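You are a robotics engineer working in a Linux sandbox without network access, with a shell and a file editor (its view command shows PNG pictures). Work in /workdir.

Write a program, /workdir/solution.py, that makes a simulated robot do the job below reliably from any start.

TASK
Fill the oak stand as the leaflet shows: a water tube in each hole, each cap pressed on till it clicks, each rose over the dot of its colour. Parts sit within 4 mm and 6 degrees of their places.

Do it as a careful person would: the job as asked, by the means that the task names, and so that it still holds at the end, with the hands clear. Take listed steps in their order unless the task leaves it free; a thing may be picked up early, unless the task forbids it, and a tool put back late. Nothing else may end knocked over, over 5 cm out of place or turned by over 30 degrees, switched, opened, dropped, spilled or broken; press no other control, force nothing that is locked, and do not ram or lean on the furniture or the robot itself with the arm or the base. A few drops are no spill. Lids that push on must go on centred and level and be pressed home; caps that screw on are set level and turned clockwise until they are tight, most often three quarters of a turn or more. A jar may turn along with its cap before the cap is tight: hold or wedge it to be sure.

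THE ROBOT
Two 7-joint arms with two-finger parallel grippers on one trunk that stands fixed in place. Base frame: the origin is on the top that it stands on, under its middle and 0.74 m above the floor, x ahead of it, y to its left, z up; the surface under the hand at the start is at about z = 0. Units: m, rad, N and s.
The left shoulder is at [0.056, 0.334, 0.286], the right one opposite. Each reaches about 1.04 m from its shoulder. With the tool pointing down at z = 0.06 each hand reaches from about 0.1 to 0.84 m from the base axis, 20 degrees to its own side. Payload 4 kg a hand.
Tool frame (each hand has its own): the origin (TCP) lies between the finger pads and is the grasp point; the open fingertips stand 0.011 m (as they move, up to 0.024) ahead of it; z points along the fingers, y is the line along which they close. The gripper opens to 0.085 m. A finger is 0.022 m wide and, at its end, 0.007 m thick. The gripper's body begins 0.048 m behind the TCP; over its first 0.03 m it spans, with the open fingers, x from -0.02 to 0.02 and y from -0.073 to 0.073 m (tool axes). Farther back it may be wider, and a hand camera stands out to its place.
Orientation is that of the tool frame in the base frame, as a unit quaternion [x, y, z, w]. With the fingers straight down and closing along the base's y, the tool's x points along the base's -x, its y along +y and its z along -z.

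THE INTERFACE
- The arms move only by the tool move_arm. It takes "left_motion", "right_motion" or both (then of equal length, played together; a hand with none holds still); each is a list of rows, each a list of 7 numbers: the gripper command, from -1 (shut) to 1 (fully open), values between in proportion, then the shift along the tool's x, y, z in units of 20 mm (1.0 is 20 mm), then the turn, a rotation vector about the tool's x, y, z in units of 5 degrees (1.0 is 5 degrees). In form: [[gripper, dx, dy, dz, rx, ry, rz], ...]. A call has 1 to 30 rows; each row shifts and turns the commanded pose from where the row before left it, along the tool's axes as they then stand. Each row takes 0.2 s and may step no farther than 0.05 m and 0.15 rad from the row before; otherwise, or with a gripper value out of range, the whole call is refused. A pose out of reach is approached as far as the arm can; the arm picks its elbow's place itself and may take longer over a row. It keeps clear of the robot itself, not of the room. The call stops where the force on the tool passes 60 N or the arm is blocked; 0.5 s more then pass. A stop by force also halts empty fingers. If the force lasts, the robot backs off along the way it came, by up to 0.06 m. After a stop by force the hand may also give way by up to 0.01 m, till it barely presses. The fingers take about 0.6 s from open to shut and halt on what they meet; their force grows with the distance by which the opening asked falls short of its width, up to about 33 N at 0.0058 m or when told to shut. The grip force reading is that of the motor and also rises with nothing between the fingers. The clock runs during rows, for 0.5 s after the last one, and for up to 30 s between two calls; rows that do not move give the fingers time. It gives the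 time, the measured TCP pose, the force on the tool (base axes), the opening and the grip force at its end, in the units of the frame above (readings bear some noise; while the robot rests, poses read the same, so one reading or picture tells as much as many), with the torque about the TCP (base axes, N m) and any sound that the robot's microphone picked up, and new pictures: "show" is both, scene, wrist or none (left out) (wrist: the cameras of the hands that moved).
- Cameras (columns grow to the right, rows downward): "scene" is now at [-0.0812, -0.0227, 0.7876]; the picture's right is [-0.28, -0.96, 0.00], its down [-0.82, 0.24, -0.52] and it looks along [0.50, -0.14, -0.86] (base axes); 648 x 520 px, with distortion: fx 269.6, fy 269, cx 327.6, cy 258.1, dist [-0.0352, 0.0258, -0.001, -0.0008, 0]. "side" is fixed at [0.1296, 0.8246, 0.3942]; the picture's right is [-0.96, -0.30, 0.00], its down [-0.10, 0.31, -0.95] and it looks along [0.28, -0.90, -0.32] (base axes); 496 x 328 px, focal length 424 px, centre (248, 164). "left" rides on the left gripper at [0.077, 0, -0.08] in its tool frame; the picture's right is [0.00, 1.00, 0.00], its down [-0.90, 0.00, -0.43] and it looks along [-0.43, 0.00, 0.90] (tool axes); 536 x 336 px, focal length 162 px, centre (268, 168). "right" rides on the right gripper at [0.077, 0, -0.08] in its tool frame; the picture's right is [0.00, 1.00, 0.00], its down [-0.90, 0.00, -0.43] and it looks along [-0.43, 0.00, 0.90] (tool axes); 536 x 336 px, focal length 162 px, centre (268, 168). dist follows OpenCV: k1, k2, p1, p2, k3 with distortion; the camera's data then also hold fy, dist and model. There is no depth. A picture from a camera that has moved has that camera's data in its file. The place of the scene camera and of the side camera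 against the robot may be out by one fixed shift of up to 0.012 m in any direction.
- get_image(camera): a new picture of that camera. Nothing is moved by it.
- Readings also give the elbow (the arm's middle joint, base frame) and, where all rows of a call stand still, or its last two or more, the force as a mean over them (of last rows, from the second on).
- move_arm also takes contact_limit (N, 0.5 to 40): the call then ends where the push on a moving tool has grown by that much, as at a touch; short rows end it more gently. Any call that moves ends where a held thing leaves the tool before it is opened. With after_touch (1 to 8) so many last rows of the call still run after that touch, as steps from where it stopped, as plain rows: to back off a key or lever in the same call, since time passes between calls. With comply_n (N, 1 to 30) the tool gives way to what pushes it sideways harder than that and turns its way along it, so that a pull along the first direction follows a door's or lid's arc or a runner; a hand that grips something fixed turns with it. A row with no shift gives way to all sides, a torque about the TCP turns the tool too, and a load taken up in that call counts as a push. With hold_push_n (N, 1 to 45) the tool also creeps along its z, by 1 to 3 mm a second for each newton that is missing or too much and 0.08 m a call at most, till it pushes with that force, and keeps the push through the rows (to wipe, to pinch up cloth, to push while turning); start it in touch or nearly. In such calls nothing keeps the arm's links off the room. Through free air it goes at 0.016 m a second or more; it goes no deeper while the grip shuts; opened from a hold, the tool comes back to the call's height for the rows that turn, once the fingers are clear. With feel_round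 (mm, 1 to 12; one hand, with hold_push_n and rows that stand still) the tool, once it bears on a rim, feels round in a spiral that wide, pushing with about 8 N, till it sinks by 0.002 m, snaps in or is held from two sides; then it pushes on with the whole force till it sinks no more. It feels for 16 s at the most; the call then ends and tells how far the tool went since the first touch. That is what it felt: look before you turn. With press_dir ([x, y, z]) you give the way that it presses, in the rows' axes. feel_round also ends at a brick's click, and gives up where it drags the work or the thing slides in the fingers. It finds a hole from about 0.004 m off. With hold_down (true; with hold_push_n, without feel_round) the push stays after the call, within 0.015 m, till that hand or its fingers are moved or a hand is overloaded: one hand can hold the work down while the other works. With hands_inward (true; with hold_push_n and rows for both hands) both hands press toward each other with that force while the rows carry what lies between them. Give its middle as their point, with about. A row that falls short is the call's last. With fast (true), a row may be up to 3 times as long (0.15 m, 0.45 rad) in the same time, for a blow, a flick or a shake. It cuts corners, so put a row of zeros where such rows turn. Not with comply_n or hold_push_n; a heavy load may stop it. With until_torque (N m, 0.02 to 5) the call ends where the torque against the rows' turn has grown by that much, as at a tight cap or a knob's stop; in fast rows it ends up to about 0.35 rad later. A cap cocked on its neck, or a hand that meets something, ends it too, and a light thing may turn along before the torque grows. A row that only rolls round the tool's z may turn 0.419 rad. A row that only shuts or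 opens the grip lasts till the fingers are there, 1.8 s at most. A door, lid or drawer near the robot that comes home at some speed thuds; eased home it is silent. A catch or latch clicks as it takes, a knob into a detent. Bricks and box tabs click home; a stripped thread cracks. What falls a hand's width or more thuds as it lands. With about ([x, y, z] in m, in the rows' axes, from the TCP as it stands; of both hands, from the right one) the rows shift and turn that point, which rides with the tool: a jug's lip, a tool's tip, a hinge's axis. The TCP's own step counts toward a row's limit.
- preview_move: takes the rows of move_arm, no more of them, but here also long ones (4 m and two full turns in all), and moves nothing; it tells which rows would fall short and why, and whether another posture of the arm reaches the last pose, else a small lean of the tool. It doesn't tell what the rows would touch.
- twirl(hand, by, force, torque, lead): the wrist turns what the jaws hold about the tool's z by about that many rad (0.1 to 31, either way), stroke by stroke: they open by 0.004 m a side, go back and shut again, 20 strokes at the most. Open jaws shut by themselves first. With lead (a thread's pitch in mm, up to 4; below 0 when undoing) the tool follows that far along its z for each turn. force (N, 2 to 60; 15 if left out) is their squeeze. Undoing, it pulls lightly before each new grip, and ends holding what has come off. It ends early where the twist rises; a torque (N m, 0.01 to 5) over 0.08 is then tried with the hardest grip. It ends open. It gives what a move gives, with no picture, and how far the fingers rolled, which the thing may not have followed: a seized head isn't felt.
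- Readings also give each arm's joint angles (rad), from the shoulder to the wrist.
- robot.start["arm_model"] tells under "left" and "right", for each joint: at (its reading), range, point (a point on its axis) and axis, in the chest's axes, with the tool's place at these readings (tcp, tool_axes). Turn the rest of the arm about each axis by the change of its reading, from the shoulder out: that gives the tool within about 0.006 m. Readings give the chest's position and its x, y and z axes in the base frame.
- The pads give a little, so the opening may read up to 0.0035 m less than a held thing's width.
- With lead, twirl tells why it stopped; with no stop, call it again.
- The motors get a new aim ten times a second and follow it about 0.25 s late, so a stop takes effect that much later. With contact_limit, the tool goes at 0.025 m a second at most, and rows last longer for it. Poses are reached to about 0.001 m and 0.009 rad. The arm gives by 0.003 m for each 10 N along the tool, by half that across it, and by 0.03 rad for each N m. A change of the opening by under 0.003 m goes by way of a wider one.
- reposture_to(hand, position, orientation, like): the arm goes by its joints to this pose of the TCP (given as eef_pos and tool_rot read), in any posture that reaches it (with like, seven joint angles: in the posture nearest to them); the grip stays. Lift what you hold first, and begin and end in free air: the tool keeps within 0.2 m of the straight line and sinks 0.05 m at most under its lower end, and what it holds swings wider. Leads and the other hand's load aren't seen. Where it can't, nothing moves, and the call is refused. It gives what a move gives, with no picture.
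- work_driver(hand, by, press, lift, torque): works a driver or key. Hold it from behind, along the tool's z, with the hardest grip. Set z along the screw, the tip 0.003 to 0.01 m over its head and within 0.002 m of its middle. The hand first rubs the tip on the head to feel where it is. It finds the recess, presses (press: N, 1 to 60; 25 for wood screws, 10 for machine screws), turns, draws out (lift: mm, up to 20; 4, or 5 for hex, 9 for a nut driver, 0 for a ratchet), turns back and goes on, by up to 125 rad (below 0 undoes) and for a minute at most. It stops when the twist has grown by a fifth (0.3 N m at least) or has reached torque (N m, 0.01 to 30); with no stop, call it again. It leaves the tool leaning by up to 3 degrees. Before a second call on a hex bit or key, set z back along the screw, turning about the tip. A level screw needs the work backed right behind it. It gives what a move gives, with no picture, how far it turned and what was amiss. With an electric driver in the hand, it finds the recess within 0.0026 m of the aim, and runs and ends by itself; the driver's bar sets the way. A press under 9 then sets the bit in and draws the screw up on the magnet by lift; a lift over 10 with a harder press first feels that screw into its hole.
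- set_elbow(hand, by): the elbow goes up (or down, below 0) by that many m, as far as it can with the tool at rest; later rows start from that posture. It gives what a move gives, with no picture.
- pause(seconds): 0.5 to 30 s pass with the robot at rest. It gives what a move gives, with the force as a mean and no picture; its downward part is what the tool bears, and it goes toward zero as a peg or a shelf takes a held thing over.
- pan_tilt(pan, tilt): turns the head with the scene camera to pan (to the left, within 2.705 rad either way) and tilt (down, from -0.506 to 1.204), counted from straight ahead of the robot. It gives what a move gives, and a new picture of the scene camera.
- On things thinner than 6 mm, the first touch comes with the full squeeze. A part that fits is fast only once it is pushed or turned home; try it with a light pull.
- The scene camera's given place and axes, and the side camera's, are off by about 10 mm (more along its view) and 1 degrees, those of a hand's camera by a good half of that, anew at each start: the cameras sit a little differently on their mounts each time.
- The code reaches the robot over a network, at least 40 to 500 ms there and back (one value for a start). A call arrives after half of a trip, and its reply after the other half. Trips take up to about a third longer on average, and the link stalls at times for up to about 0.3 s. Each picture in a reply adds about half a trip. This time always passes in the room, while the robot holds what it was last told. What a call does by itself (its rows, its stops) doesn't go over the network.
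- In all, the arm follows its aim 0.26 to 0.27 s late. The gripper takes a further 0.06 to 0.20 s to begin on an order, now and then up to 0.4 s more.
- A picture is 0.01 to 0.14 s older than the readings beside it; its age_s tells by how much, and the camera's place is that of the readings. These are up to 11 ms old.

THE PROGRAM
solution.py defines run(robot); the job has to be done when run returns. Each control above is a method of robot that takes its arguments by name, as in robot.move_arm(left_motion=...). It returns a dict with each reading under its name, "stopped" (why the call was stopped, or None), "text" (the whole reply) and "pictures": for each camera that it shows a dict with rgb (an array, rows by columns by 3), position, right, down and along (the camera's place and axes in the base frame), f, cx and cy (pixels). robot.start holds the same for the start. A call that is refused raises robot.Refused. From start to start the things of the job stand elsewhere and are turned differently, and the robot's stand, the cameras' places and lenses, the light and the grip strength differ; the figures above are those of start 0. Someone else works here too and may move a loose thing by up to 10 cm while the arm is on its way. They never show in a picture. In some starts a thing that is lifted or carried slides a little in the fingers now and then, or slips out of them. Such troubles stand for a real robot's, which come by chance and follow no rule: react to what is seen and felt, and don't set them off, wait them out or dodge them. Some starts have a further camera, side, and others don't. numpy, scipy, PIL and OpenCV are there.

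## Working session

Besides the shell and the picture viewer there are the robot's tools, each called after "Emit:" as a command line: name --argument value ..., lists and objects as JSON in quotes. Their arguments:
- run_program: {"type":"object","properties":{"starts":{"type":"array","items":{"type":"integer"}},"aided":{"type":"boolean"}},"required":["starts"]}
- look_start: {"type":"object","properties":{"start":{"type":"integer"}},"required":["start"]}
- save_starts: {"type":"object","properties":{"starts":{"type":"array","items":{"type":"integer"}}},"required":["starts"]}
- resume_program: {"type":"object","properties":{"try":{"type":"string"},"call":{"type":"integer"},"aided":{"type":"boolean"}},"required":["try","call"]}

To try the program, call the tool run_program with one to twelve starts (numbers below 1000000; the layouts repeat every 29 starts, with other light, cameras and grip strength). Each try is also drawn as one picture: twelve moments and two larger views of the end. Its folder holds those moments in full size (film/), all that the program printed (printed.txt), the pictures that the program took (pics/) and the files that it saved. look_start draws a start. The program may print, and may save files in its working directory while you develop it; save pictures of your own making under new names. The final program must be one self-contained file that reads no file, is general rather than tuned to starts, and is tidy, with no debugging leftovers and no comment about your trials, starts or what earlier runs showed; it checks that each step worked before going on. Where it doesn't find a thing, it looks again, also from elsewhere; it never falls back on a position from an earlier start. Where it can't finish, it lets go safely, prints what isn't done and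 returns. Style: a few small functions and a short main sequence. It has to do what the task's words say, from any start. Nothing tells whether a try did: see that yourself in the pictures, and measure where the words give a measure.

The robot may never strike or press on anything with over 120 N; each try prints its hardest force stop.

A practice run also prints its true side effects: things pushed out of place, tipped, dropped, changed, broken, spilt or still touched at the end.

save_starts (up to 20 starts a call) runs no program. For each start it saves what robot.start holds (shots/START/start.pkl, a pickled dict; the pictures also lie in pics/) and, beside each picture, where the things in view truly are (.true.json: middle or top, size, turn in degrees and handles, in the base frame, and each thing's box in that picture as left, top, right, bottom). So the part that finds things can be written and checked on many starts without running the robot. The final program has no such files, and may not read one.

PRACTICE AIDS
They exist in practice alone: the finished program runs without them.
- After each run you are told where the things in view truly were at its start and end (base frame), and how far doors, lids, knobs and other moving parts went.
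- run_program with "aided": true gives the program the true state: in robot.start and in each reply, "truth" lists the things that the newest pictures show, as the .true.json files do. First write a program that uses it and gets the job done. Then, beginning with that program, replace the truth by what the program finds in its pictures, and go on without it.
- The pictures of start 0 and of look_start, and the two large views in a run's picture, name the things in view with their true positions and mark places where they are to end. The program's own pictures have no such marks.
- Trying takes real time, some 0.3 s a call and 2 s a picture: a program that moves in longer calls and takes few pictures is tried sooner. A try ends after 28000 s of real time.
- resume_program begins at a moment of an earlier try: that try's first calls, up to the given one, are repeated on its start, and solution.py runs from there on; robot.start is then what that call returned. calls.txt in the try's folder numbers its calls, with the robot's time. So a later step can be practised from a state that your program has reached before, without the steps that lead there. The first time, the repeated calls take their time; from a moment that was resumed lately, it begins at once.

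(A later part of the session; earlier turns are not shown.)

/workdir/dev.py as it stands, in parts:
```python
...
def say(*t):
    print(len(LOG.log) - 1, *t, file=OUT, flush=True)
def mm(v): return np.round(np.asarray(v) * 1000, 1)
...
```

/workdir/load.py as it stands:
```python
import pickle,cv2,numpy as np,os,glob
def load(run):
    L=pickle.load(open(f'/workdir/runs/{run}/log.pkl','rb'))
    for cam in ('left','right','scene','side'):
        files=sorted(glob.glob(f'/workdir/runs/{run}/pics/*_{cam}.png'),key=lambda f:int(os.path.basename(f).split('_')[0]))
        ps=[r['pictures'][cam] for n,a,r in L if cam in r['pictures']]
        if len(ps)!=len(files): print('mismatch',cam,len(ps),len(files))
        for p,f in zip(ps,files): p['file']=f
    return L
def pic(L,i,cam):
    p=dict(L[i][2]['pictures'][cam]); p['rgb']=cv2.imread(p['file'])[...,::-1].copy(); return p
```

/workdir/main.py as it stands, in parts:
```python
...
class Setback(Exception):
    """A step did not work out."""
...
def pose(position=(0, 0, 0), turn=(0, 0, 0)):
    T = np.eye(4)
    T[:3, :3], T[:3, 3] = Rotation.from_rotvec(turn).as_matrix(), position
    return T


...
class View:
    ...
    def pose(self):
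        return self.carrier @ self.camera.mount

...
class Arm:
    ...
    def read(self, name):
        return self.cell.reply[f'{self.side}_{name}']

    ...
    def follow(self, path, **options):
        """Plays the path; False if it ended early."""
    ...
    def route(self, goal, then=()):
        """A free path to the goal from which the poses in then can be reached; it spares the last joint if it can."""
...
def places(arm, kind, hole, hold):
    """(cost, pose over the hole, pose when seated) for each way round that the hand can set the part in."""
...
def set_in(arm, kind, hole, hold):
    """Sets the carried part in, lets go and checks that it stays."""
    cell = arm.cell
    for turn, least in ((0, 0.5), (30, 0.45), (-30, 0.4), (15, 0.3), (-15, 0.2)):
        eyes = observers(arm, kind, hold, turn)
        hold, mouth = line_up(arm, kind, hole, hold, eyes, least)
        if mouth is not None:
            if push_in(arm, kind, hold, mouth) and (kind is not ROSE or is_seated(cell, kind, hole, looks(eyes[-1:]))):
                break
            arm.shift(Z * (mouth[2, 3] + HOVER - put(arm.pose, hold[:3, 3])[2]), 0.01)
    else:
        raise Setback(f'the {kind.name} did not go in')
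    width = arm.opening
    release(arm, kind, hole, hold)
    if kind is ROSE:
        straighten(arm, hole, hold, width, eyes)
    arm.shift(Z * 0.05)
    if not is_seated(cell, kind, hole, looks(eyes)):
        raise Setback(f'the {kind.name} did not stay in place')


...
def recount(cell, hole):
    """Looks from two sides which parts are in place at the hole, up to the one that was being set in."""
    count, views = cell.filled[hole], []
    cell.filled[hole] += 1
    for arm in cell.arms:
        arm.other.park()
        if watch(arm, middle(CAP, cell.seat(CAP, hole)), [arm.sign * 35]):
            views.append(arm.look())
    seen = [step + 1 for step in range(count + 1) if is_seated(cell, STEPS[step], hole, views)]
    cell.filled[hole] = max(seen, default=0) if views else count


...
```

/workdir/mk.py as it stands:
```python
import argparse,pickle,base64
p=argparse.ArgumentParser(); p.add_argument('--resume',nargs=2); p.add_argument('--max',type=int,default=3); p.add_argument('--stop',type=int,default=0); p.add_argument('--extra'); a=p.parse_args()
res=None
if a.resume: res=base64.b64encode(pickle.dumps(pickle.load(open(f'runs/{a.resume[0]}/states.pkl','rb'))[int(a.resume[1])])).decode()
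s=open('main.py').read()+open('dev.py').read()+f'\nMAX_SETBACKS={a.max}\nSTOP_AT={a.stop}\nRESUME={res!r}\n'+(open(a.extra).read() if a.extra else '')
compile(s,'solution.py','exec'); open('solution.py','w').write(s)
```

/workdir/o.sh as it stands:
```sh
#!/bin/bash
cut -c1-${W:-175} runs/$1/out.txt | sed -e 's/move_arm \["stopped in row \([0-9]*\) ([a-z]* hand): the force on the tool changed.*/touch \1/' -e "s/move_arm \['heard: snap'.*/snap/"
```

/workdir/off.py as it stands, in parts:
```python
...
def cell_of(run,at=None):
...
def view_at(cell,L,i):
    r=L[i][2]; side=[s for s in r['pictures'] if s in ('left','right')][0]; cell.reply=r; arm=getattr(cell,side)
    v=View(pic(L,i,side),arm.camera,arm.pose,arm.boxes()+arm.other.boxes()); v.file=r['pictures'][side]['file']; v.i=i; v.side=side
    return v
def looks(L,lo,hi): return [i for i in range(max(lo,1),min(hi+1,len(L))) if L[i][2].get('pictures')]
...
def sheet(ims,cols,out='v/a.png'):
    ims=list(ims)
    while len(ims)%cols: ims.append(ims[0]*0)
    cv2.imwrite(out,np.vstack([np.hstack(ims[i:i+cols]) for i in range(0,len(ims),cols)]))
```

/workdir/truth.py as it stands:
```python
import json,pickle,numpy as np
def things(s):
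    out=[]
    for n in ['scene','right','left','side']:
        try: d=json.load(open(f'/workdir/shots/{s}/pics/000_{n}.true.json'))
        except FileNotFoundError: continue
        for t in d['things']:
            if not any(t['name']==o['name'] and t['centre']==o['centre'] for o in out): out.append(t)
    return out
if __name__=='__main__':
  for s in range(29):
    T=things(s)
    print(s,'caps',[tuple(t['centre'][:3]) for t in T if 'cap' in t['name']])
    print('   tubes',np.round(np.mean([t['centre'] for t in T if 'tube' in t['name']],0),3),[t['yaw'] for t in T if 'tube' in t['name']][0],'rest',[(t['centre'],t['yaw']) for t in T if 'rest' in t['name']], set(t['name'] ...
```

Emit:
run_program --starts '[313,315,317,318,406,407]'

```text
start 313: the program ran to its end; ended at 905 s after 559 calls; force stops 0; side effects: none; picture: runs/054_start313/film.png
truly, at the start (base frame, m): water tube middle [0.241, 0.377, 0.045], turned -88.0 degrees; single rose middle [0.436, -0.381, 0.027], turned -83.0 degrees; water tube middle [0.242, 0.321, 0.045], turned -88.0 degrees; single rose middle [0.407, -0.156, 0.026], turned -76.0 degrees; water tube middle [0.244, 0.265, 0.045], turned -88.0 degrees; single rose middle [0.444, -0.455, 0.027], turned -81.0 degrees; water tube middle [0.298, 0.351, 0.045], turned -88.0 degrees; single rose middle [0.417, -0.236, 0.027], turned -84.0 degrees; water tube middle [0.299, 0.295, 0.045], turned -88.0 degrees; single rose middle [0.426, -0.308, 0.029], turned -79.0 degrees; pierced cap middle [0.182, 0.154, 0.007], turned -55.0 degrees; pierced cap middle [0.442, 0.155, 0.011], turned 128.0 degrees; pierced cap middle [0.438, 0.013, 0.011], turned -28.0 degrees; pierced cap middle [0.49, 0.113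, 0.007], turned -12.0 degrees; pierced cap middle [0.198, -0.04, 0.007], turned 134.0 degrees; leaflet middle [0.619, 0.18, 0.133], turned -90.0 degrees
truly, at the end (base frame, m): water tube middle [0.266, 0.114, 0.052], turned -135.0 degrees; single rose middle [0.265, 0.115, 0.111], turned 46.0 degrees; water tube middle [0.265, -0.03, 0.052], turned -43.0 degrees; single rose middle [0.267, 0.043, 0.11], turned 3.0 degrees; water tube middle [0.265, -0.175, 0.052], turned -89.0 degrees; single rose middle [0.268, -0.03, 0.11], turned 21.0 degrees; water tube middle [0.265, 0.043, 0.052], turned -167.0 degrees; single rose middle [0.265, -0.104, 0.11], turned 56.0 degrees; water tube middle [0.265, -0.102, 0.052], turned -90.0 degrees; single rose middle [0.269, -0.177, 0.11], turned -5.0 degrees; pierced cap middle [0.266, 0.114, 0.09], turned -57.0 degrees; pierced cap middle [0.266, 0.043, 0.09], turned 104.0 degrees; pierced cap middle [0.265, -0.102, 0.09], turned -17.0 degrees; pierced cap middle [0.265, -0.03, 0.09], turned -16.0 degrees; pierced cap middle [0.265, -0.175, 0.09], turned 134.0 degrees; tube block middle [0.27, 0.322, 0.015], turned -88.0 degrees

start 315: the program ran to its end; ended at 1058 s after 566 calls; force stops 0; side effects: none; picture: runs/054_start315/film.png
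truly, at the start (base frame, m): water tube middle [0.399, 0.282, 0.045], turned -121.0 degrees; single rose middle [0.386, -0.464, 0.027], turned -103.0 degrees; water tube middle [0.37, 0.234, 0.045], turned -121.0 degrees; single rose middle [0.439, -0.244, 0.026], turned -97.0 degrees; water tube middle [0.34, 0.186, 0.045], turned -121.0 degrees; single rose middle [0.369, -0.536, 0.027], turned -102.0 degrees; water tube middle [0.432, 0.229, 0.045], turned -121.0 degrees; single rose middle [0.42, -0.322, 0.027], turned -105.0 degrees; water tube middle [0.403, 0.181, 0.045], turned -121.0 degrees; single rose middle [0.403, -0.392, 0.029], turned -100.0 degrees; pierced cap middle [0.183, 0.181, 0.007], turned 173.0 degrees; pierced cap middle [0.343, 0.057, 0.007], turned 21.0 degrees; pierced cap middle [0.216, -0.167, 0.007], turned -12.0 degrees; pierced cap middle [0.392, -0.152, 0.011], turned -126.0 degrees; pierced cap middle [0.618, -0.214, 0.007], turned 150.0 degrees; leaflet middle [0.596, 0.086, 0.133], turned -89.0 degrees
truly, at the end (base frame, m): water tube middle [0.265, 0.014, 0.052], turned 159.0 degrees; single rose middle [0.264, 0.012, 0.111], turned 35.0 degrees; water tube middle [0.265, -0.057, 0.052], turned -126.0 degrees; single rose middle [0.266, -0.058, 0.11], turned -11.0 degrees; water tube middle [0.265, -0.274, 0.052], turned -137.0 degrees; single rose middle [0.265, -0.13, 0.11], turned 24.0 degrees; water tube middle [0.265, -0.129, 0.052], turned -155.0 degrees; single rose middle [0.265, -0.203, 0.11], turned 43.0 degrees; water tube middle [0.265, -0.201, 0.052], turned -158.0 degrees; single rose middle [0.267, -0.276, 0.111], turned -27.0 degrees; pierced cap middle [0.265, 0.014, 0.09], turned -144.0 degrees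; pierced cap middle [0.265, -0.057, 0.09], turned 27.0 degrees; pierced cap middle [0.265, -0.202, 0.09], turned -21.0 degrees; pierced cap middle [0.265, -0.129, 0.09], turned -122.0 degrees; pierced cap middle [0.264, -0.274, 0.09], turned -159.0 degrees; stem rest middle [0.41, -0.394, 0.018], turned -104.0 degrees

start 317: the program ran to its end; ended at 1047 s after 549 calls; force stops 0; side effects: none; picture: runs/054_start317/film.png
truly, at the start (base frame, m): water tube middle [0.305, 0.319, 0.045], turned -93.0 degrees; single rose middle [0.43, -0.391, 0.027], turned -101.0 degrees; water tube middle [0.303, 0.263, 0.045], turned -93.0 degrees; single rose middle [0.474, -0.169, 0.026], turned -94.0 degrees; water tube middle [0.3, 0.207, 0.045], turned -93.0 degrees; single rose middle [0.414, -0.464, 0.027], turned -100.0 degrees; water tube middle [0.36, 0.288, 0.045], turned -93.0 degrees; single rose middle [0.459, -0.248, 0.027], turned -103.0 degrees; water tube middle [0.358, 0.232, 0.045], turned -93.0 degrees; single rose middle [0.444, -0.319, 0.029], turned -98.0 degrees; pierced cap middle [0.436, -0.062, 0.007], turned -73.0 degrees; pierced cap middle [0.189, 0.266, 0.007], turned -37.0 degrees; pierced cap middle [0.482, 0.183, 0.007], turned 151.0 degrees; pierced cap middle [0.354, 0.0, 0.011], turned -107.0 degrees; pierced cap middle [0.439, 0.297, 0.007], turned 179.0 degrees; leaflet middle [0.612, 0.119, 0.133], turned -90.0 degrees
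truly, at the end (base frame, m): water tube middle [0.265, 0.064, 0.052], turned -135.0 degrees; single rose middle [0.266, 0.065, 0.111], turned 41.0 degrees; water tube middle [0.265, -0.08, 0.052], turned -65.0 degrees; single rose middle [0.266, -0.009, 0.11], turned -2.0 degrees; water tube middle [0.265, -0.224, 0.052], turned -125.0 degrees; single rose middle [0.265, -0.08, 0.11], turned 25.0 degrees; water tube middle [0.265, -0.008, 0.052], turned -137.0 degrees; single rose middle [0.265, -0.153, 0.11], turned 53.0 degrees; water tube middle [0.265, -0.151, 0.052], turned -95.0 degrees; single rose middle [0.268, -0.225, 0.111], turned -16.0 degrees; pierced cap middle [0.265, -0.224, 0.09], turned -70.0 degrees; pierced cap middle [0.265, -0.008, 0.09], turned -36.0 degrees; pierced cap middle [0.265, -0.08, 0.09], turned 156.0 degrees; pierced cap middle [0.265, -0.152, 0.09], turned 114.0 degrees; pierced cap middle [0.265, 0.064, 0.09], turned 154.0 degrees; stem rest middle [0.451, -0.32, 0.018], turned -101.0 degrees
hole 5: the rose did not stay in place

start 318: the program ran to its end; ended at 893 s after 553 calls; force stops 0; side effects: none; picture: runs/054_start318/film.png
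truly, at the start (base frame, m): water tube middle [0.24, 0.312, 0.045], turned -116.0 degrees; single rose middle [0.503, -0.434, 0.027], turned -78.0 degrees; water tube middle [0.216, 0.261, 0.045], turned -116.0 degrees; single rose middle [0.456, -0.212, 0.026], turned -71.0 degrees; water tube middle [0.192, 0.211, 0.045], turned -116.0 degrees; single rose middle [0.518, -0.506, 0.027], turned -77.0 degrees; water tube middle [0.279, 0.262, 0.045], turned -116.0 degrees; single rose middle [0.473, -0.29, 0.027], turned -80.0 degrees; water tube middle [0.254, 0.212, 0.045], turned -116.0 degrees; single rose middle [0.488, -0.361, 0.029], turned -75.0 degrees; pierced cap middle [0.407, 0.101, 0.011], turned -46.0 degrees; pierced cap middle [0.492, 0.058, 0.007], turned 180.0 degrees; pierced cap middle [0.203, 0.022, 0.007], turned -55.0 degrees; pierced cap middle [0.403, -0.101, 0.007], turned -166.0 degrees; pierced cap middle [0.369, 0.269, 0.007], turned -11.0 degrees; stem rest middle [0.494, -0.36, 0.018], turned -78.0 degrees
truly, at the end (base frame, m): water tube middle [0.265, 0.014, 0.052], turned -70.0 degrees; single rose middle [0.266, 0.012, 0.111], turned 36.0 degrees; water tube middle [0.265, -0.13, 0.052], turned -116.0 degrees; single rose middle [0.266, -0.059, 0.11], turned -3.0 degrees; water tube middle [0.265, -0.203, 0.052], turned -116.0 degrees; single rose middle [0.265, -0.13, 0.11], turned 23.0 degrees; water tube middle [0.265, -0.058, 0.052], turned -115.0 degrees; single rose middle [0.265, -0.205, 0.11], turned 45.0 degrees; water tube middle [0.265, -0.274, 0.052], turned -116.0 degrees; single rose middle [0.267, -0.276, 0.111], turned -26.0 degrees; pierced cap middle [0.265, -0.058, 0.09], turned -47.0 degrees; pierced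 cap middle [0.265, -0.13, 0.09], turned -162.0 degrees; pierced cap middle [0.265, -0.203, 0.09], turned -58.0 degrees; pierced cap middle [0.265, -0.274, 0.09], turned -165.0 degrees; pierced cap middle [0.265, 0.013, 0.09], turned -14.0 degrees; stem rest middle [0.497, -0.361, 0.018], turned -78.0 degrees
hole 5: the rose did not stay in place

start 406: the program ran to its end; ended at 818 s after 540 calls; force stops 0; side effects: none; picture: runs/054_start406/film.png
truly, at the start (base frame, m): water tube middle [0.23, 0.304, 0.045], turned -92.0 degrees; single rose middle [0.435, -0.399, 0.027], turned -69.0 degrees; water tube middle [0.228, 0.248, 0.045], turned -92.0 degrees; single rose middle [0.353, -0.188, 0.026], turned -62.0 degrees; water tube middle [0.225, 0.193, 0.045], turned -92.0 degrees; single rose middle [0.462, -0.468, 0.027], turned -67.0 degrees; water tube middle [0.285, 0.274, 0.045], turned -92.0 degrees; single rose middle [0.382, -0.262, 0.027], turned -70.0 degrees; water tube middle [0.282, 0.218, 0.045], turned -92.0 degrees; single rose middle [0.408, -0.33, 0.029], turned -65.0 degrees; pierced cap middle [0.165, 0.078, 0.007], turned 11.0 degrees; pierced cap middle [0.438, 0.048, 0.007], turned 144.0 degrees; pierced cap middle [0.354, 0.212, 0.007], turned 131.0 degrees; pierced cap middle [0.152, 0.278, 0.007], turned 107.0 degrees; pierced cap middle [0.268, -0.052, 0.007], turned 12.0 degrees; leaflet middle [0.571, 0.175, 0.133], turned -90.0 degrees
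truly, at the end (base frame, m): water tube middle [0.215, 0.064, 0.052], turned -64.0 degrees; single rose middle [0.215, 0.065, 0.111], turned 50.0 degrees; water tube middle [0.215, -0.079, 0.052], turned -110.0 degrees; single rose middle [0.215, -0.009, 0.11], turned 3.0 degrees; water tube middle [0.216, -0.224, 0.052], turned -90.0 degrees; single rose middle [0.216, -0.08, 0.11], turned 27.0 degrees; water tube middle [0.215, -0.008, 0.052], turned -65.0 degrees; single rose middle [0.217, -0.154, 0.11], turned 53.0 degrees; water tube middle [0.216, -0.152, 0.052], turned -90.0 degrees; single rose middle [0.218, -0.226, 0.111], turned -13.0 degrees; pierced cap middle [0.215, -0.079, 0.09], turned 16.0 degrees; pierced cap middle [0.216, -0.152, 0.09], turned 130.0 degrees; pierced cap middle [0.215, -0.008, 0.09], turned 102.0 degrees; pierced cap middle [0.214, 0.064, 0.09], turned 136.0 degrees; pierced cap middle [0.216, -0.224, 0.09], turned 24.0 degrees; stem rest middle [0.419, -0.335, 0.018], turned -69.0 degrees

start 407: the program ran to its end; ended at 973 s after 579 calls; force stops 0; side effects: none; picture: runs/054_start407/film.png
truly, at the start (base frame, m): water tube middle [0.258, 0.391, 0.045], turned -84.0 degrees; single rose middle [0.429, -0.288, 0.027], turned -79.0 degrees; water tube middle [0.264, 0.335, 0.045], turned -84.0 degrees; single rose middle [0.384, -0.066, 0.026], turned -72.0 degrees; water tube middle [0.27, 0.279, 0.045], turned -84.0 degrees; single rose middle [0.443, -0.361, 0.027], turned -77.0 degrees; water tube middle [0.317, 0.369, 0.045], turned -84.0 degrees; single rose middle [0.4, -0.144, 0.027], turned -80.0 degrees; water tube middle [0.323, 0.313, 0.045], turned -84.0 degrees;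 single rose middle [0.414, -0.215, 0.029], turned -75.0 degrees; pierced cap middle [0.142, 0.331, 0.007], turned -116.0 degrees; pierced cap middle [0.404, 0.211, 0.01], turned -163.0 degrees; pierced cap middle [0.384, 0.309, 0.007], turned -8.0 degrees; pierced cap middle [0.401, 0.078, 0.01], turned -90.0 degrees; pierced cap middle [0.353, 0.032, 0.007], turned 135.0 degrees; leaflet middle [0.554, 0.268, 0.133], turned -89.0 degrees
truly, at the end (base frame, m): water tube middle [0.214, 0.164, 0.052], turned -75.0 degrees; single rose middle [0.214, 0.163, 0.111], turned 52.0 degrees; water tube middle [0.214, 0.02, 0.052], turned -37.0 degrees; single rose middle [0.216, 0.093, 0.11], turned 2.0 degrees; water tube middle [0.215, -0.124, 0.052], turned -83.0 degrees; single rose middle [0.215, 0.019, 0.11], turned 29.0 degrees; water tube middle [0.216, 0.093, 0.052], turned -45.0 degrees; single rose middle [0.215, -0.053, 0.11], turned 55.0 degrees; water tube middle [0.216, -0.052, 0.052], turned -146.0 degrees; single rose middle [0.218, -0.124, 0.111], turned 9.0 degrees; pierced cap middle [0.214, 0.164, 0.09], turned 123.0 degrees; pierced cap middle [0.214, 0.02, 0.09], turned -160.0 degrees; pierced cap middle [0.216, 0.093, 0.09], turned 163.0 degrees; pierced cap middle [0.216, -0.052, 0.09], turned -74.0 degrees; pierced cap middle [0.215, -0.124, 0.09], turned 134.0 degrees; tube block middle [0.292, 0.338, 0.015], turned -84.0 degrees
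```

```bash
cd /workdir; for r in runs/054_*; do echo $r $(cat $r/printed.txt) $(ls $r/pics/*.png | wc -l); done; ls runs/054_start317/pics/*.png | tail -8;  ls runs/054_start318/pics/*.png | tail -8; python3 - <<'E'
import cv2, numpy as np, glob
rows=[]
for r in ('054_start317','054_start318'):
    fs=sorted(glob.glob(f'runs/{r}/pics/*.png'))[-6:]
    ims=[cv2.resize(cv2.imread(f),None,fx=1.2,fy=1.2,interpolation=cv2.INTER_CUBIC) for f in fs]
    for im,f in zip(ims,fs): cv2.putText(im,f.split('/')[-1],(5,20),0,0.7,(0,255,255),2)
    rows+=[np.hstack(ims[:3]),np.hstack(ims[3:])]
cv2.imwrite('v/a.png',np.vstack(rows))
E
```

```text
runs/054_start313 139
runs/054_start315 139
runs/054_start317 hole 5: the rose did not stay in place 137
runs/054_start318 hole 5: the rose did not stay in place 145
runs/054_start406 137
runs/054_start407 141
runs/054_start317/pics/575_left.png
runs/054_start317/pics/582_left.png
runs/054_start317/pics/586_right.png
runs/054_start317/pics/587_left.png
runs/054_start317/pics/589_right.png
runs/054_start317/pics/590_left.png
runs/054_start317/pics/595_left.png
runs/054_start317/pics/603_right.png
runs/054_start318/pics/581_left.png
runs/054_start318/pics/586_left.png
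runs/054_start318/pics/589_right.png
runs/054_start318/pics/590_left.png
runs/054_start318/pics/592_right.png
runs/054_start318/pics/593_left.png
runs/054_start318/pics/599_left.png
runs/054_start318/pics/604_right.png
```

View /workdir/v/a.png

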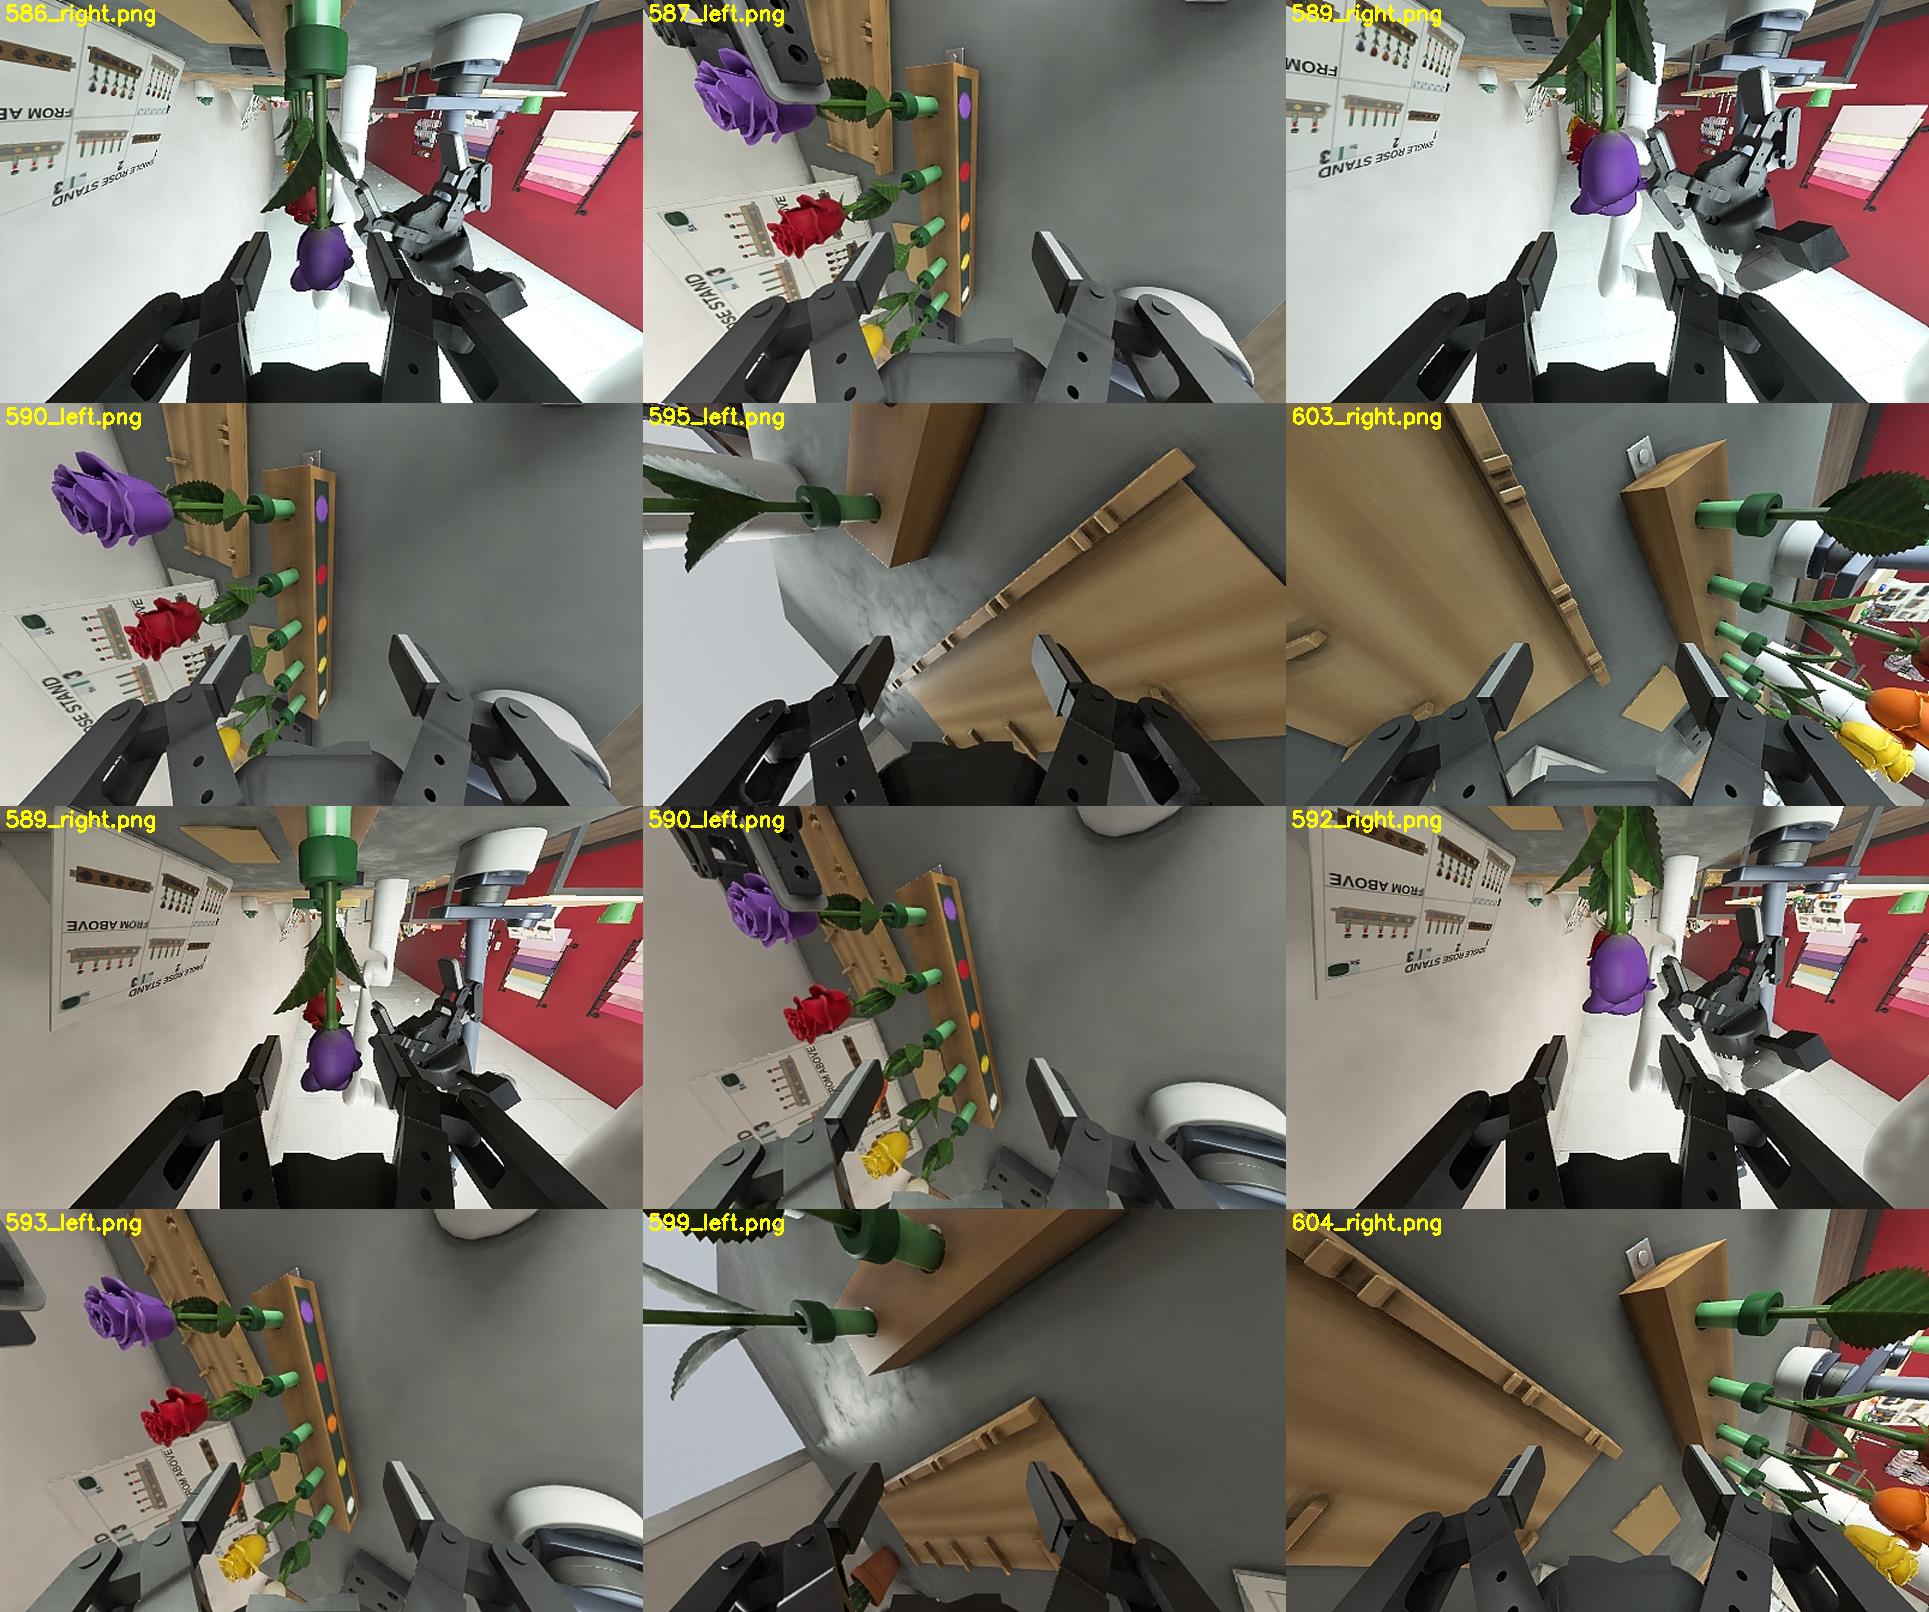

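```bash
cd /workdir; for r in runs/054_* runs/050_*; do echo $r; ls $r/pics/*.png | sed 's/.*\///; s/.png//; s/_left/L/; s/_right/R/' | tail -58 | tr '\n' ' '; echo; done; grep -h "seated rose" runs/04[25]_*/out.txt | awk -F'[][]' '{printf "%s ", $4}'; echo; grep -c "is_seated False" runs/04[25]_*/out.txt; cat off.py
```

```text
runs/054_start313
379R 389R 390L 399R 400L 406L 409L 418L 419R 427L 428R 434R 437R 447R 448L 454L 460R 461L 463R 464L 469R 472R 484R 485L 491L 497R 498L 500R 501L 507R 510R 521R 522L 528L 531R 532L 534R 535L 540R 543R 554R 555L 557R 558L 565L 568R 569L 571R 572L 578R 581R 592R 593L 599L 603R 604L 606R 607L 
runs/054_start315
378R 388L 389R 394R 397R 407R 408L 419R 420L 426R 429R 440R 441L 449L 452R 453L 455R 456L 461R 464R 476R 477L 484L 489R 490L 497R 498L 507R 508L 510R 511L 517R 520R 531R 532L 540L 543R 544L 546R 547L 553R 556R 568R 569L 574L 578R 579L 581R 582L 587R 590R 602R 603L 610L 613R 614L 616R 617L 
runs/054_start317
361L 371L 372R 380L 381R 386L 389L 399L 400R 407L 408R 414R 417R 427R 428L 436L 440R 441L 443R 444L 449R 452R 464R 465L 472L 476R 477L 480R 481L 486R 489R 501R 502L 508L 511R 512L 514R 515L 521R 525R 535R 536L 543L 550R 551L 553R 554L 559R 562R 573R 575L 582L 586R 587L 589R 590L 595L 603R 
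runs/054_start318
374L 383L 384R 394L 395R 400L 403L 412L 413R 422L 423R 429R 432R 443R 444L 451L 456R 457L 459R 460L 465R 468R 479R 480L 487L 490R 491L 493R 494L 499R 503R 513R 514L 519L 523R 524L 526R 527L 532R 535R 546R 547L 553L 556R 557L 559R 560L 565R 568R 580R 581L 586L 589R 590L 592R 593L 599L 604R 
runs/054_start406
353L 363L 364R 372L 373R 378L 382L 391L 392R 402L 403R 409R 412R 423R 424L 430L 433R 434L 436R 437L 443R 446R 457R 458L 466L 470R 471L 473R 474L 479R 482R 493R 494L 501L 507R 508L 511R 512L 517R 520R 530R 531L 539L 542R 543L 545R 546L 551R 554R 565R 566L 568R 569L 576L 582R 583L 585R 586L 
runs/054_start407
397L 409R 410L 416L 420L 429L 430R 440L 441R 448R 451R 461R 462L 464R 465L 473L 476R 477L 479R 480L 485R 488R 500R 501L 506L 509R 510L 519R 520L 522R 523L 528R 531R 543R 544L 549L 553R 554L 556R 557L 562R 566R 577R 578L 583L 587R 588L 590R 591L 597R 600R 611R 612L 619L 625R 626L 628R 629L 
runs/050_start301
378R 384L 387L 396L 397R 401L 402R 407L 408R 416L 417R 425R 428R 440R 441L 446L 449R 450L 452R 453L 459R 463R 474R 475L 482L 488R 489L 491R 492L 497R 500R 511R 512L 518L 522R 523L 525R 526L 533R 536R 546R 547L 549R 550L 558L 564R 565L 567R 568L 574R 577R 590R 591L 597L 600R 601L 603R 604L 
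1. 0. 0.86 0.88 0. 0.92 0.96 0. 0.96 0.96 0. 0.85 0.96 0. 0.96 0.85 0. 0.85 0.84 0.17 0.96 0.95 0. 0.9 0.95 0. 1. 0.88 0. 0.81 0.8 0. 0.8 0.96 0.33 0.92 0.88 0. 0.92 0.93 0.17 0.92 0.85 0.08 0.84 0.86 0. 0.86 0.92 0. 0.8 0.92 0. 0.88 0.88 0.12 0.8 0.84 0. 0.68 0.86 0.09 0.79 0.96 0.09 0.92 1. 0.31 1. 0.96 0.73 0.92 0.72 0. 0. 1. 0.76 0.81 0.44 0.77 0.96 1. 0.88 0.96 0. 0.92 0.7 0.27 0.7 1. 0.59 0.85 0.92 0.5 0.73 0.96 1. 0.92 0.5 0.8 0.92 0.57 0.88 0. 0. 0. 0. 0. 0. 1. 0. 0.83 0.85 0. 0.76 0.96 0. 0.88 1. 0.54 0.92 0.83 0. 0.71 0.96 0. 0.93 0.88 0.08 0.96 1. 0. 0.97 0.88 0. 0.96 0.96 0.08 0.89 0.94 0.25 0.78 0.96 0.17 0.91 0.96 0.33 0.85 0.92 0.58 0.88 0.72 0.85 0.87 0. 0.86 0.85 0. 0.85 0.88 0. 0.92 0.84 0.53 0.77 0.8 0. 0.65 0.96 0. 0.77 0.88 0. 0.88 0.77 0. 0.84 0.96 0. 0.93 0.88 0. 0.92 
runs/042_start323/out.txt:0
runs/042_start327/out.txt:0
runs/042_start328/out.txt:0
runs/042_start331/out.txt:0
runs/042_start339/out.txt:0
runs/042_start341/out.txt:8
runs/045_start295/out.txt:0
runs/045_start297/out.txt:3
runs/045_start300/out.txt:0
runs/045_start303/out.txt:0
runs/045_start308/out.txt:0
runs/045_start314/out.txt:0
from main import *
from load import *
from truth import things
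import time,pickle
np.set_printoptions(precision=2,suppress=True,linewidth=190)
def mm(v): return np.round(np.asarray(v) * 1000, 1)
def ps(T): return f'{mm(T[:3,3])} lean {angle(T[:3,2],Z):.1f}@{bearing(T[:3,2]):.0f}'
KINDS={k.name:k for k in STEPS}
NAMES={'tube': 'water', 'cap': 'cap', 'rose': 'single'}
def truth_near(L,i,kind,T):
    c=put(T,Z*kind.bulk[-1][1]/2)
    for n,a,r in L[i:max(i-3,0):-1]:
        ts=[t for t in r.get('truth') or [] if NAMES[kind.name] in t['name']]
        if ts:
            t=min(ts,key=lambda t:norm(t['centre']-c)); return f"err {mm(c-t['centre'])} true tilt {t['tilt']}"
def cell_of(run,at=None):
    S=pickle.load(open(f'/workdir/runs/{run}/states.pkl','rb')); st=S[max([k for k in S if k<=at] or [min(S)]) if at is not None else min(S)]
    cell=Cell.__new__(Cell)
    cell.stand, cell.dots, cell.furniture, cell.filled = st['stand'], st['dots'], st['furniture'], list(st['filled'])
    cell.loose = [(KINDS[k], p, c) for k, p, c in st['loose']]
    for side, d in st['arms'].items():
        a = Arm.__new__(Arm); vars(a).update(d); a.cell, a.load = cell, []
        a.camera = Camera.__new__(Camera); vars(a.camera).update(d['camera']); setattr(cell, side, a)
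    cell.arms = cell.left, cell.right; cell.attempt=st.get('attempt',0); cell.tried=[]; cell.vain=[]
    return cell
def view_at(cell,L,i):
    r=L[i][2]; side=[s for s in r['pictures'] if s in ('left','right')][0]; cell.reply=r; arm=getattr(cell,side)
    v=View(pic(L,i,side),arm.camera,arm.pose,arm.boxes()+arm.other.boxes()); v.file=r['pictures'][side]['file']; v.i=i; v.side=side
    return v
def looks(L,lo,hi): return [i for i in range(max(lo,1),min(hi+1,len(L))) if L[i][2].get('pictures')]
def draw(v,shapes,scale=4,half=60,centre=None):
    im=cv2.resize(cv2.imread(v.file),None,fx=scale,fy=scale,interpolation=cv2.INTER_CUBIC)
    for pts,col in shapes:
        mix,_=outline(v,pts); P=mix@pts
        for p,s in zip(v.project(P),v.sees(P)): cv2.circle(im,tuple(np.rint((p+0.5)*scale).astype(int)),1,col if s else (255,0,0),-1)
    c=np.rint((v.project(shapes[0][0].mean(0) if centre is None else centre)+0.5)*scale).astype(int); h=half*scale
    im=cv2.copyMakeBorder(im,h,h,h,h,0); c=np.clip(c,0,[536*scale,336*scale])
    im=im[c[1]:c[1]+2*h,c[0]:c[0]+2*h].copy(); cv2.putText(im,f'{v.i} {v.side}',(3,14),0,0.5,(0,0,255),1); return im
def sheet(ims,cols,out='v/a.png'):
    ims=list(ims)
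    while len(ims)%cols: ims.append(ims[0]*0)
    cv2.imwrite(out,np.vstack([np.hstack(ims[i:i+cols]) for i in range(0,len(ims),cols)]))
```

```bash
cd /workdir; python3 - <<'E'
s=open('main.py').read()
def rep(a,b):
    global s
    assert s.count(a)==1,(s.count(a),a)
    s=s.replace(a,b)
rep("raise Setback(f'the {kind.name} did not stay in place')","raise Setback(f'the {kind.name} is not clearly seen in its place')")
rep("[arm.sign * 35]):","[arm.sign * (35, 70, 5)[cell.attempt % 3]]):")
open('main.py','w').write(s)
E
cat > x7.py <<'E'
DROPS = {('rose', 1): 0.2, ('rose', 2): 0.5, ('rose', 3): 0.8}
_carry = carry
def carry(arm, kind, hole, hold):
    share = DROPS.pop((kind.name, hole), None)
    if share is None: return _carry(arm, kind, hole, hold)
    paths = (arm.route(over, [seated]) for _, over, seated in places(arm, kind, hole, hold)[:12])
    path = next((path for path in paths if path), None)
    k = max(int(len(path) * share), 1)
    arm.follow(path[:k])
    arm.opening = 0.06; arm.follow([arm.pose] * 2)
    say('DROPPED', mm(arm.pose[:3, 3]))
    raise Setback('dropped on purpose')
E
python3 mk.py --resume 045_start297 469 --max 10 --extra x7.py
```

```text
(no output)
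```

Emit:
resume_program --try "045_start297" --call 469 --aided true

```text
start 297: the program ran to its end; ended at 1574 s after 381 calls; force stops 0; side effects: none; picture: runs/055_start297/film.png
truly, at the start (base frame, m): water tube middle [0.176, 0.286, 0.045], turned -57.0 degrees; single rose middle [0.47, -0.444, 0.027], turned -88.0 degrees; water tube middle [0.206, 0.239, 0.045], turned -57.0 degrees; single rose middle [0.461, -0.217, 0.026], turned -81.0 degrees; water tube middle [0.236, 0.192, 0.045], turned -57.0 degrees; single rose middle [0.472, -0.518, 0.027], turned -86.0 degrees; water tube middle [0.238, 0.293, 0.045], turned -57.0 degrees; single rose middle [0.465, -0.297, 0.027], turned -89.0 degrees; water tube middle [0.268, 0.245, 0.045], turned -57.0 degrees; single rose middle [0.467, -0.37, 0.029], turned -84.0 degrees; pierced cap middle [0.467, -0.09, 0.007], turned -177.0 degrees; pierced cap middle [0.316, -0.023, 0.007], turned 73.0 degrees; pierced cap middle [0.421, -0.113, 0.007], turned 20.0 degrees; pierced cap middle [0.392, 0.142, 0.009], turned 0.0 degrees; pierced cap middle [0.398, 0.244, 0.007], turned 50.0 degrees; stem rest middle [0.474, -0.37, 0.018], turned -88.0 degrees
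truly, at the end (base frame, m): water tube middle [0.266, -0.057, 0.052], turned -27.0 degrees; single rose middle [0.266, 0.015, 0.11], turned 22.0 degrees; water tube middle [0.264, -0.202, 0.052], turned -42.0 degrees; single rose middle [0.465, -0.244, 0.027], turned -15.0 degrees; water tube middle [0.264, -0.274, 0.052], turned -80.0 degrees; single rose middle [0.471, -0.517, 0.027], turned -86.0 degrees; water tube middle [0.266, 0.014, 0.052], turned 20.0 degrees; single rose middle [0.464, -0.296, 0.027], turned -89.0 degrees; water tube middle [0.265, -0.129, 0.052], turned -63.0 degrees; single rose middle [0.459, -0.365, 0.03], turned -81.0 degrees; pierced cap middle [0.265, -0.129, 0.09], turned -176.0 degrees; pierced cap middle [0.264, -0.274, 0.09], turned -128.0 degrees; pierced cap middle [0.264, -0.202, 0.09], turned 22.0 degrees; pierced cap middle [0.266, -0.057, 0.09], turned -5.0 degrees; pierced cap middle [0.266, 0.014, 0.09], turned 51.0 degrees; cork mat middle [0.364, 0.051, 0.002], turned -69.0 degrees
hole 2: dropped on purpose
hole 2: no rose was seen
hole 2: no rose was seen
hole 2: no rose was seen
hole 2: no rose was seen
hole 2: no rose was seen
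hole 2: no rose was seen
hole 2: no rose was seen
hole 2: no rose was seen
hole 2: no rose was seen
stopped early
```

```bash
cd /workdir; W=200 ./o.sh 055_start297 | grep -v "watch\|seated\|hollow\|measure tube" | tail -32; python3 - <<'E'
from off import *
L=load('055_start297')
S=pickle.load(open('runs/055_start297/states.pkl','rb')); print(list(S))
k=sorted(S); ids=looks(L,k[1],k[2])[-6:]; print(ids)
cell=cell_of('055_start297',k[2]); ims=[cv2.resize(cv2.imread(view_at(cell,L,i).file),None,fx=1.2,fy=1.2,interpolation=cv2.INTER_CUBIC) for i in ids]
sheet(ims,3)
print([t for t in L[ids[-2]][2]['truth'] if 'single' in t['name']])
E
```

```text
134 RECOUNT [3, 2, 2, 2, 2]
156 STOCK 6 r[462, -361, 26]4/0.05 r[460, -298, 26]3/0.03 r[472, -514, 26]2/0.14 r[457, -266, 34]2/0.09
156 STATE [3, 2, 2, 2, 2] t=1076 cpu 56
156 SETBACK no rose was seen
166 RECOUNT [3, 2, 2, 2, 2]
188 STOCK 6 r[462, -298, 26]3/0.04 r[464, -361, 26]4/0.05 r[459, -258, 34]2/0.13 r[472, -514, 26]2/0.14
188 STATE [3, 2, 2, 2, 2] t=1148 cpu 73
188 SETBACK no rose was seen
198 RECOUNT [3, 2, 2, 2, 2]
220 STOCK 6 r[465, -298, 26]3/0.02 r[462, -364, 26]4/0.08 r[475, -514, 26]2/0.13 r[454, -281, 26]2/0.07
220 STATE [3, 2, 2, 2, 2] t=1223 cpu 89
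220 SETBACK no rose was seen
230 RECOUNT [3, 2, 2, 2, 2]
253 STOCK 6 r[462, -298, 26]3/0.03 r[464, -361, 26]4/0.04 r[472, -514, 26]2/0.13 r[457, -266, 34]2/0.09
253 STATE [3, 2, 2, 2, 2] t=1292 cpu 104
253 SETBACK no rose was seen
263 RECOUNT [3, 2, 2, 2, 2]
285 STOCK 6 r[465, -298, 26]3/0.03 r[459, -361, 26]4/0.07 r[472, -514, 26]2/0.12 r[459, -261, 26]2/0.10
285 STATE [3, 2, 2, 2, 2] t=1362 cpu 121
285 SETBACK no rose was seen
295 RECOUNT [3, 2, 2, 2, 2]
317 STOCK 6 r[462, -298, 26]3/0.02 r[475, -514, 26]2/0.13 r[462, -364, 26]4/0.05 r[454, -272, 39]2/0.09
317 STATE [3, 2, 2, 2, 2] t=1436 cpu 137
317 SETBACK no rose was seen
327 RECOUNT [3, 2, 2, 2, 2]
349 STOCK 6 r[464, -361, 26]4/0.05 r[467, -298, 26]3/0.01 r[472, -514, 26]2/0.12 r[454, -279, 26]2/0.05
349 STATE [3, 2, 2, 2, 2] t=1503 cpu 153
349 SETBACK no rose was seen
359 RECOUNT [3, 2, 2, 2, 2]
381 STOCK 6 r[462, -298, 26]3/0.02 r[459, -361, 26]4/0.08 r[472, -514, 26]2/0.11 r[459, -261, 34]2/0.13
381 STATE [3, 2, 2, 2, 2] t=1573 cpu 170
381 SETBACK no rose was seen
[0, 52, 102, 124, 156, 188, 220, 253, 285, 317, 349, 381]
[85, 88, 91, 96, 99, 102]
[{'name': 'single rose', 'centre': [0.266, 0.015, 0.11], 'size': [0.052, 0.035, 0.191], 'yaw': 22.0, 'tilt': 2, 'foot_top_z': [0.014, 0.207]}, {'name': 'single rose', 'centre': [0.465, -0.244, 0.027], 'size': [0.063, 0.036, 0.19], 'yaw': -15.0, 'tilt': 97, 'foot_top_z': [-0.007, 0.06]}, {'name': 'single rose', 'centre': [0.471, -0.517, 0.027], 'size': [0.051, 0.037, 0.191], 'yaw': -86.0, 'tilt': 94, 'foot_top_z': [-0.001, 0.055]}, {'name': 'single rose', 'centre': [0.464, -0.296, 0.027], 'size': [0.048, 0.034, 0.191], 'yaw': -89.0, 'tilt': 94, 'foot_top_z': [0.0, 0.054]}, {'name': 'single rose', 'centre': [0.459, -0.365, 0.03], 'size': [0.057, 0.04, 0.191], 'yaw': -81.0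, 'tilt': 93, 'foot_top_z': [-0.004, 0.063]}]
```

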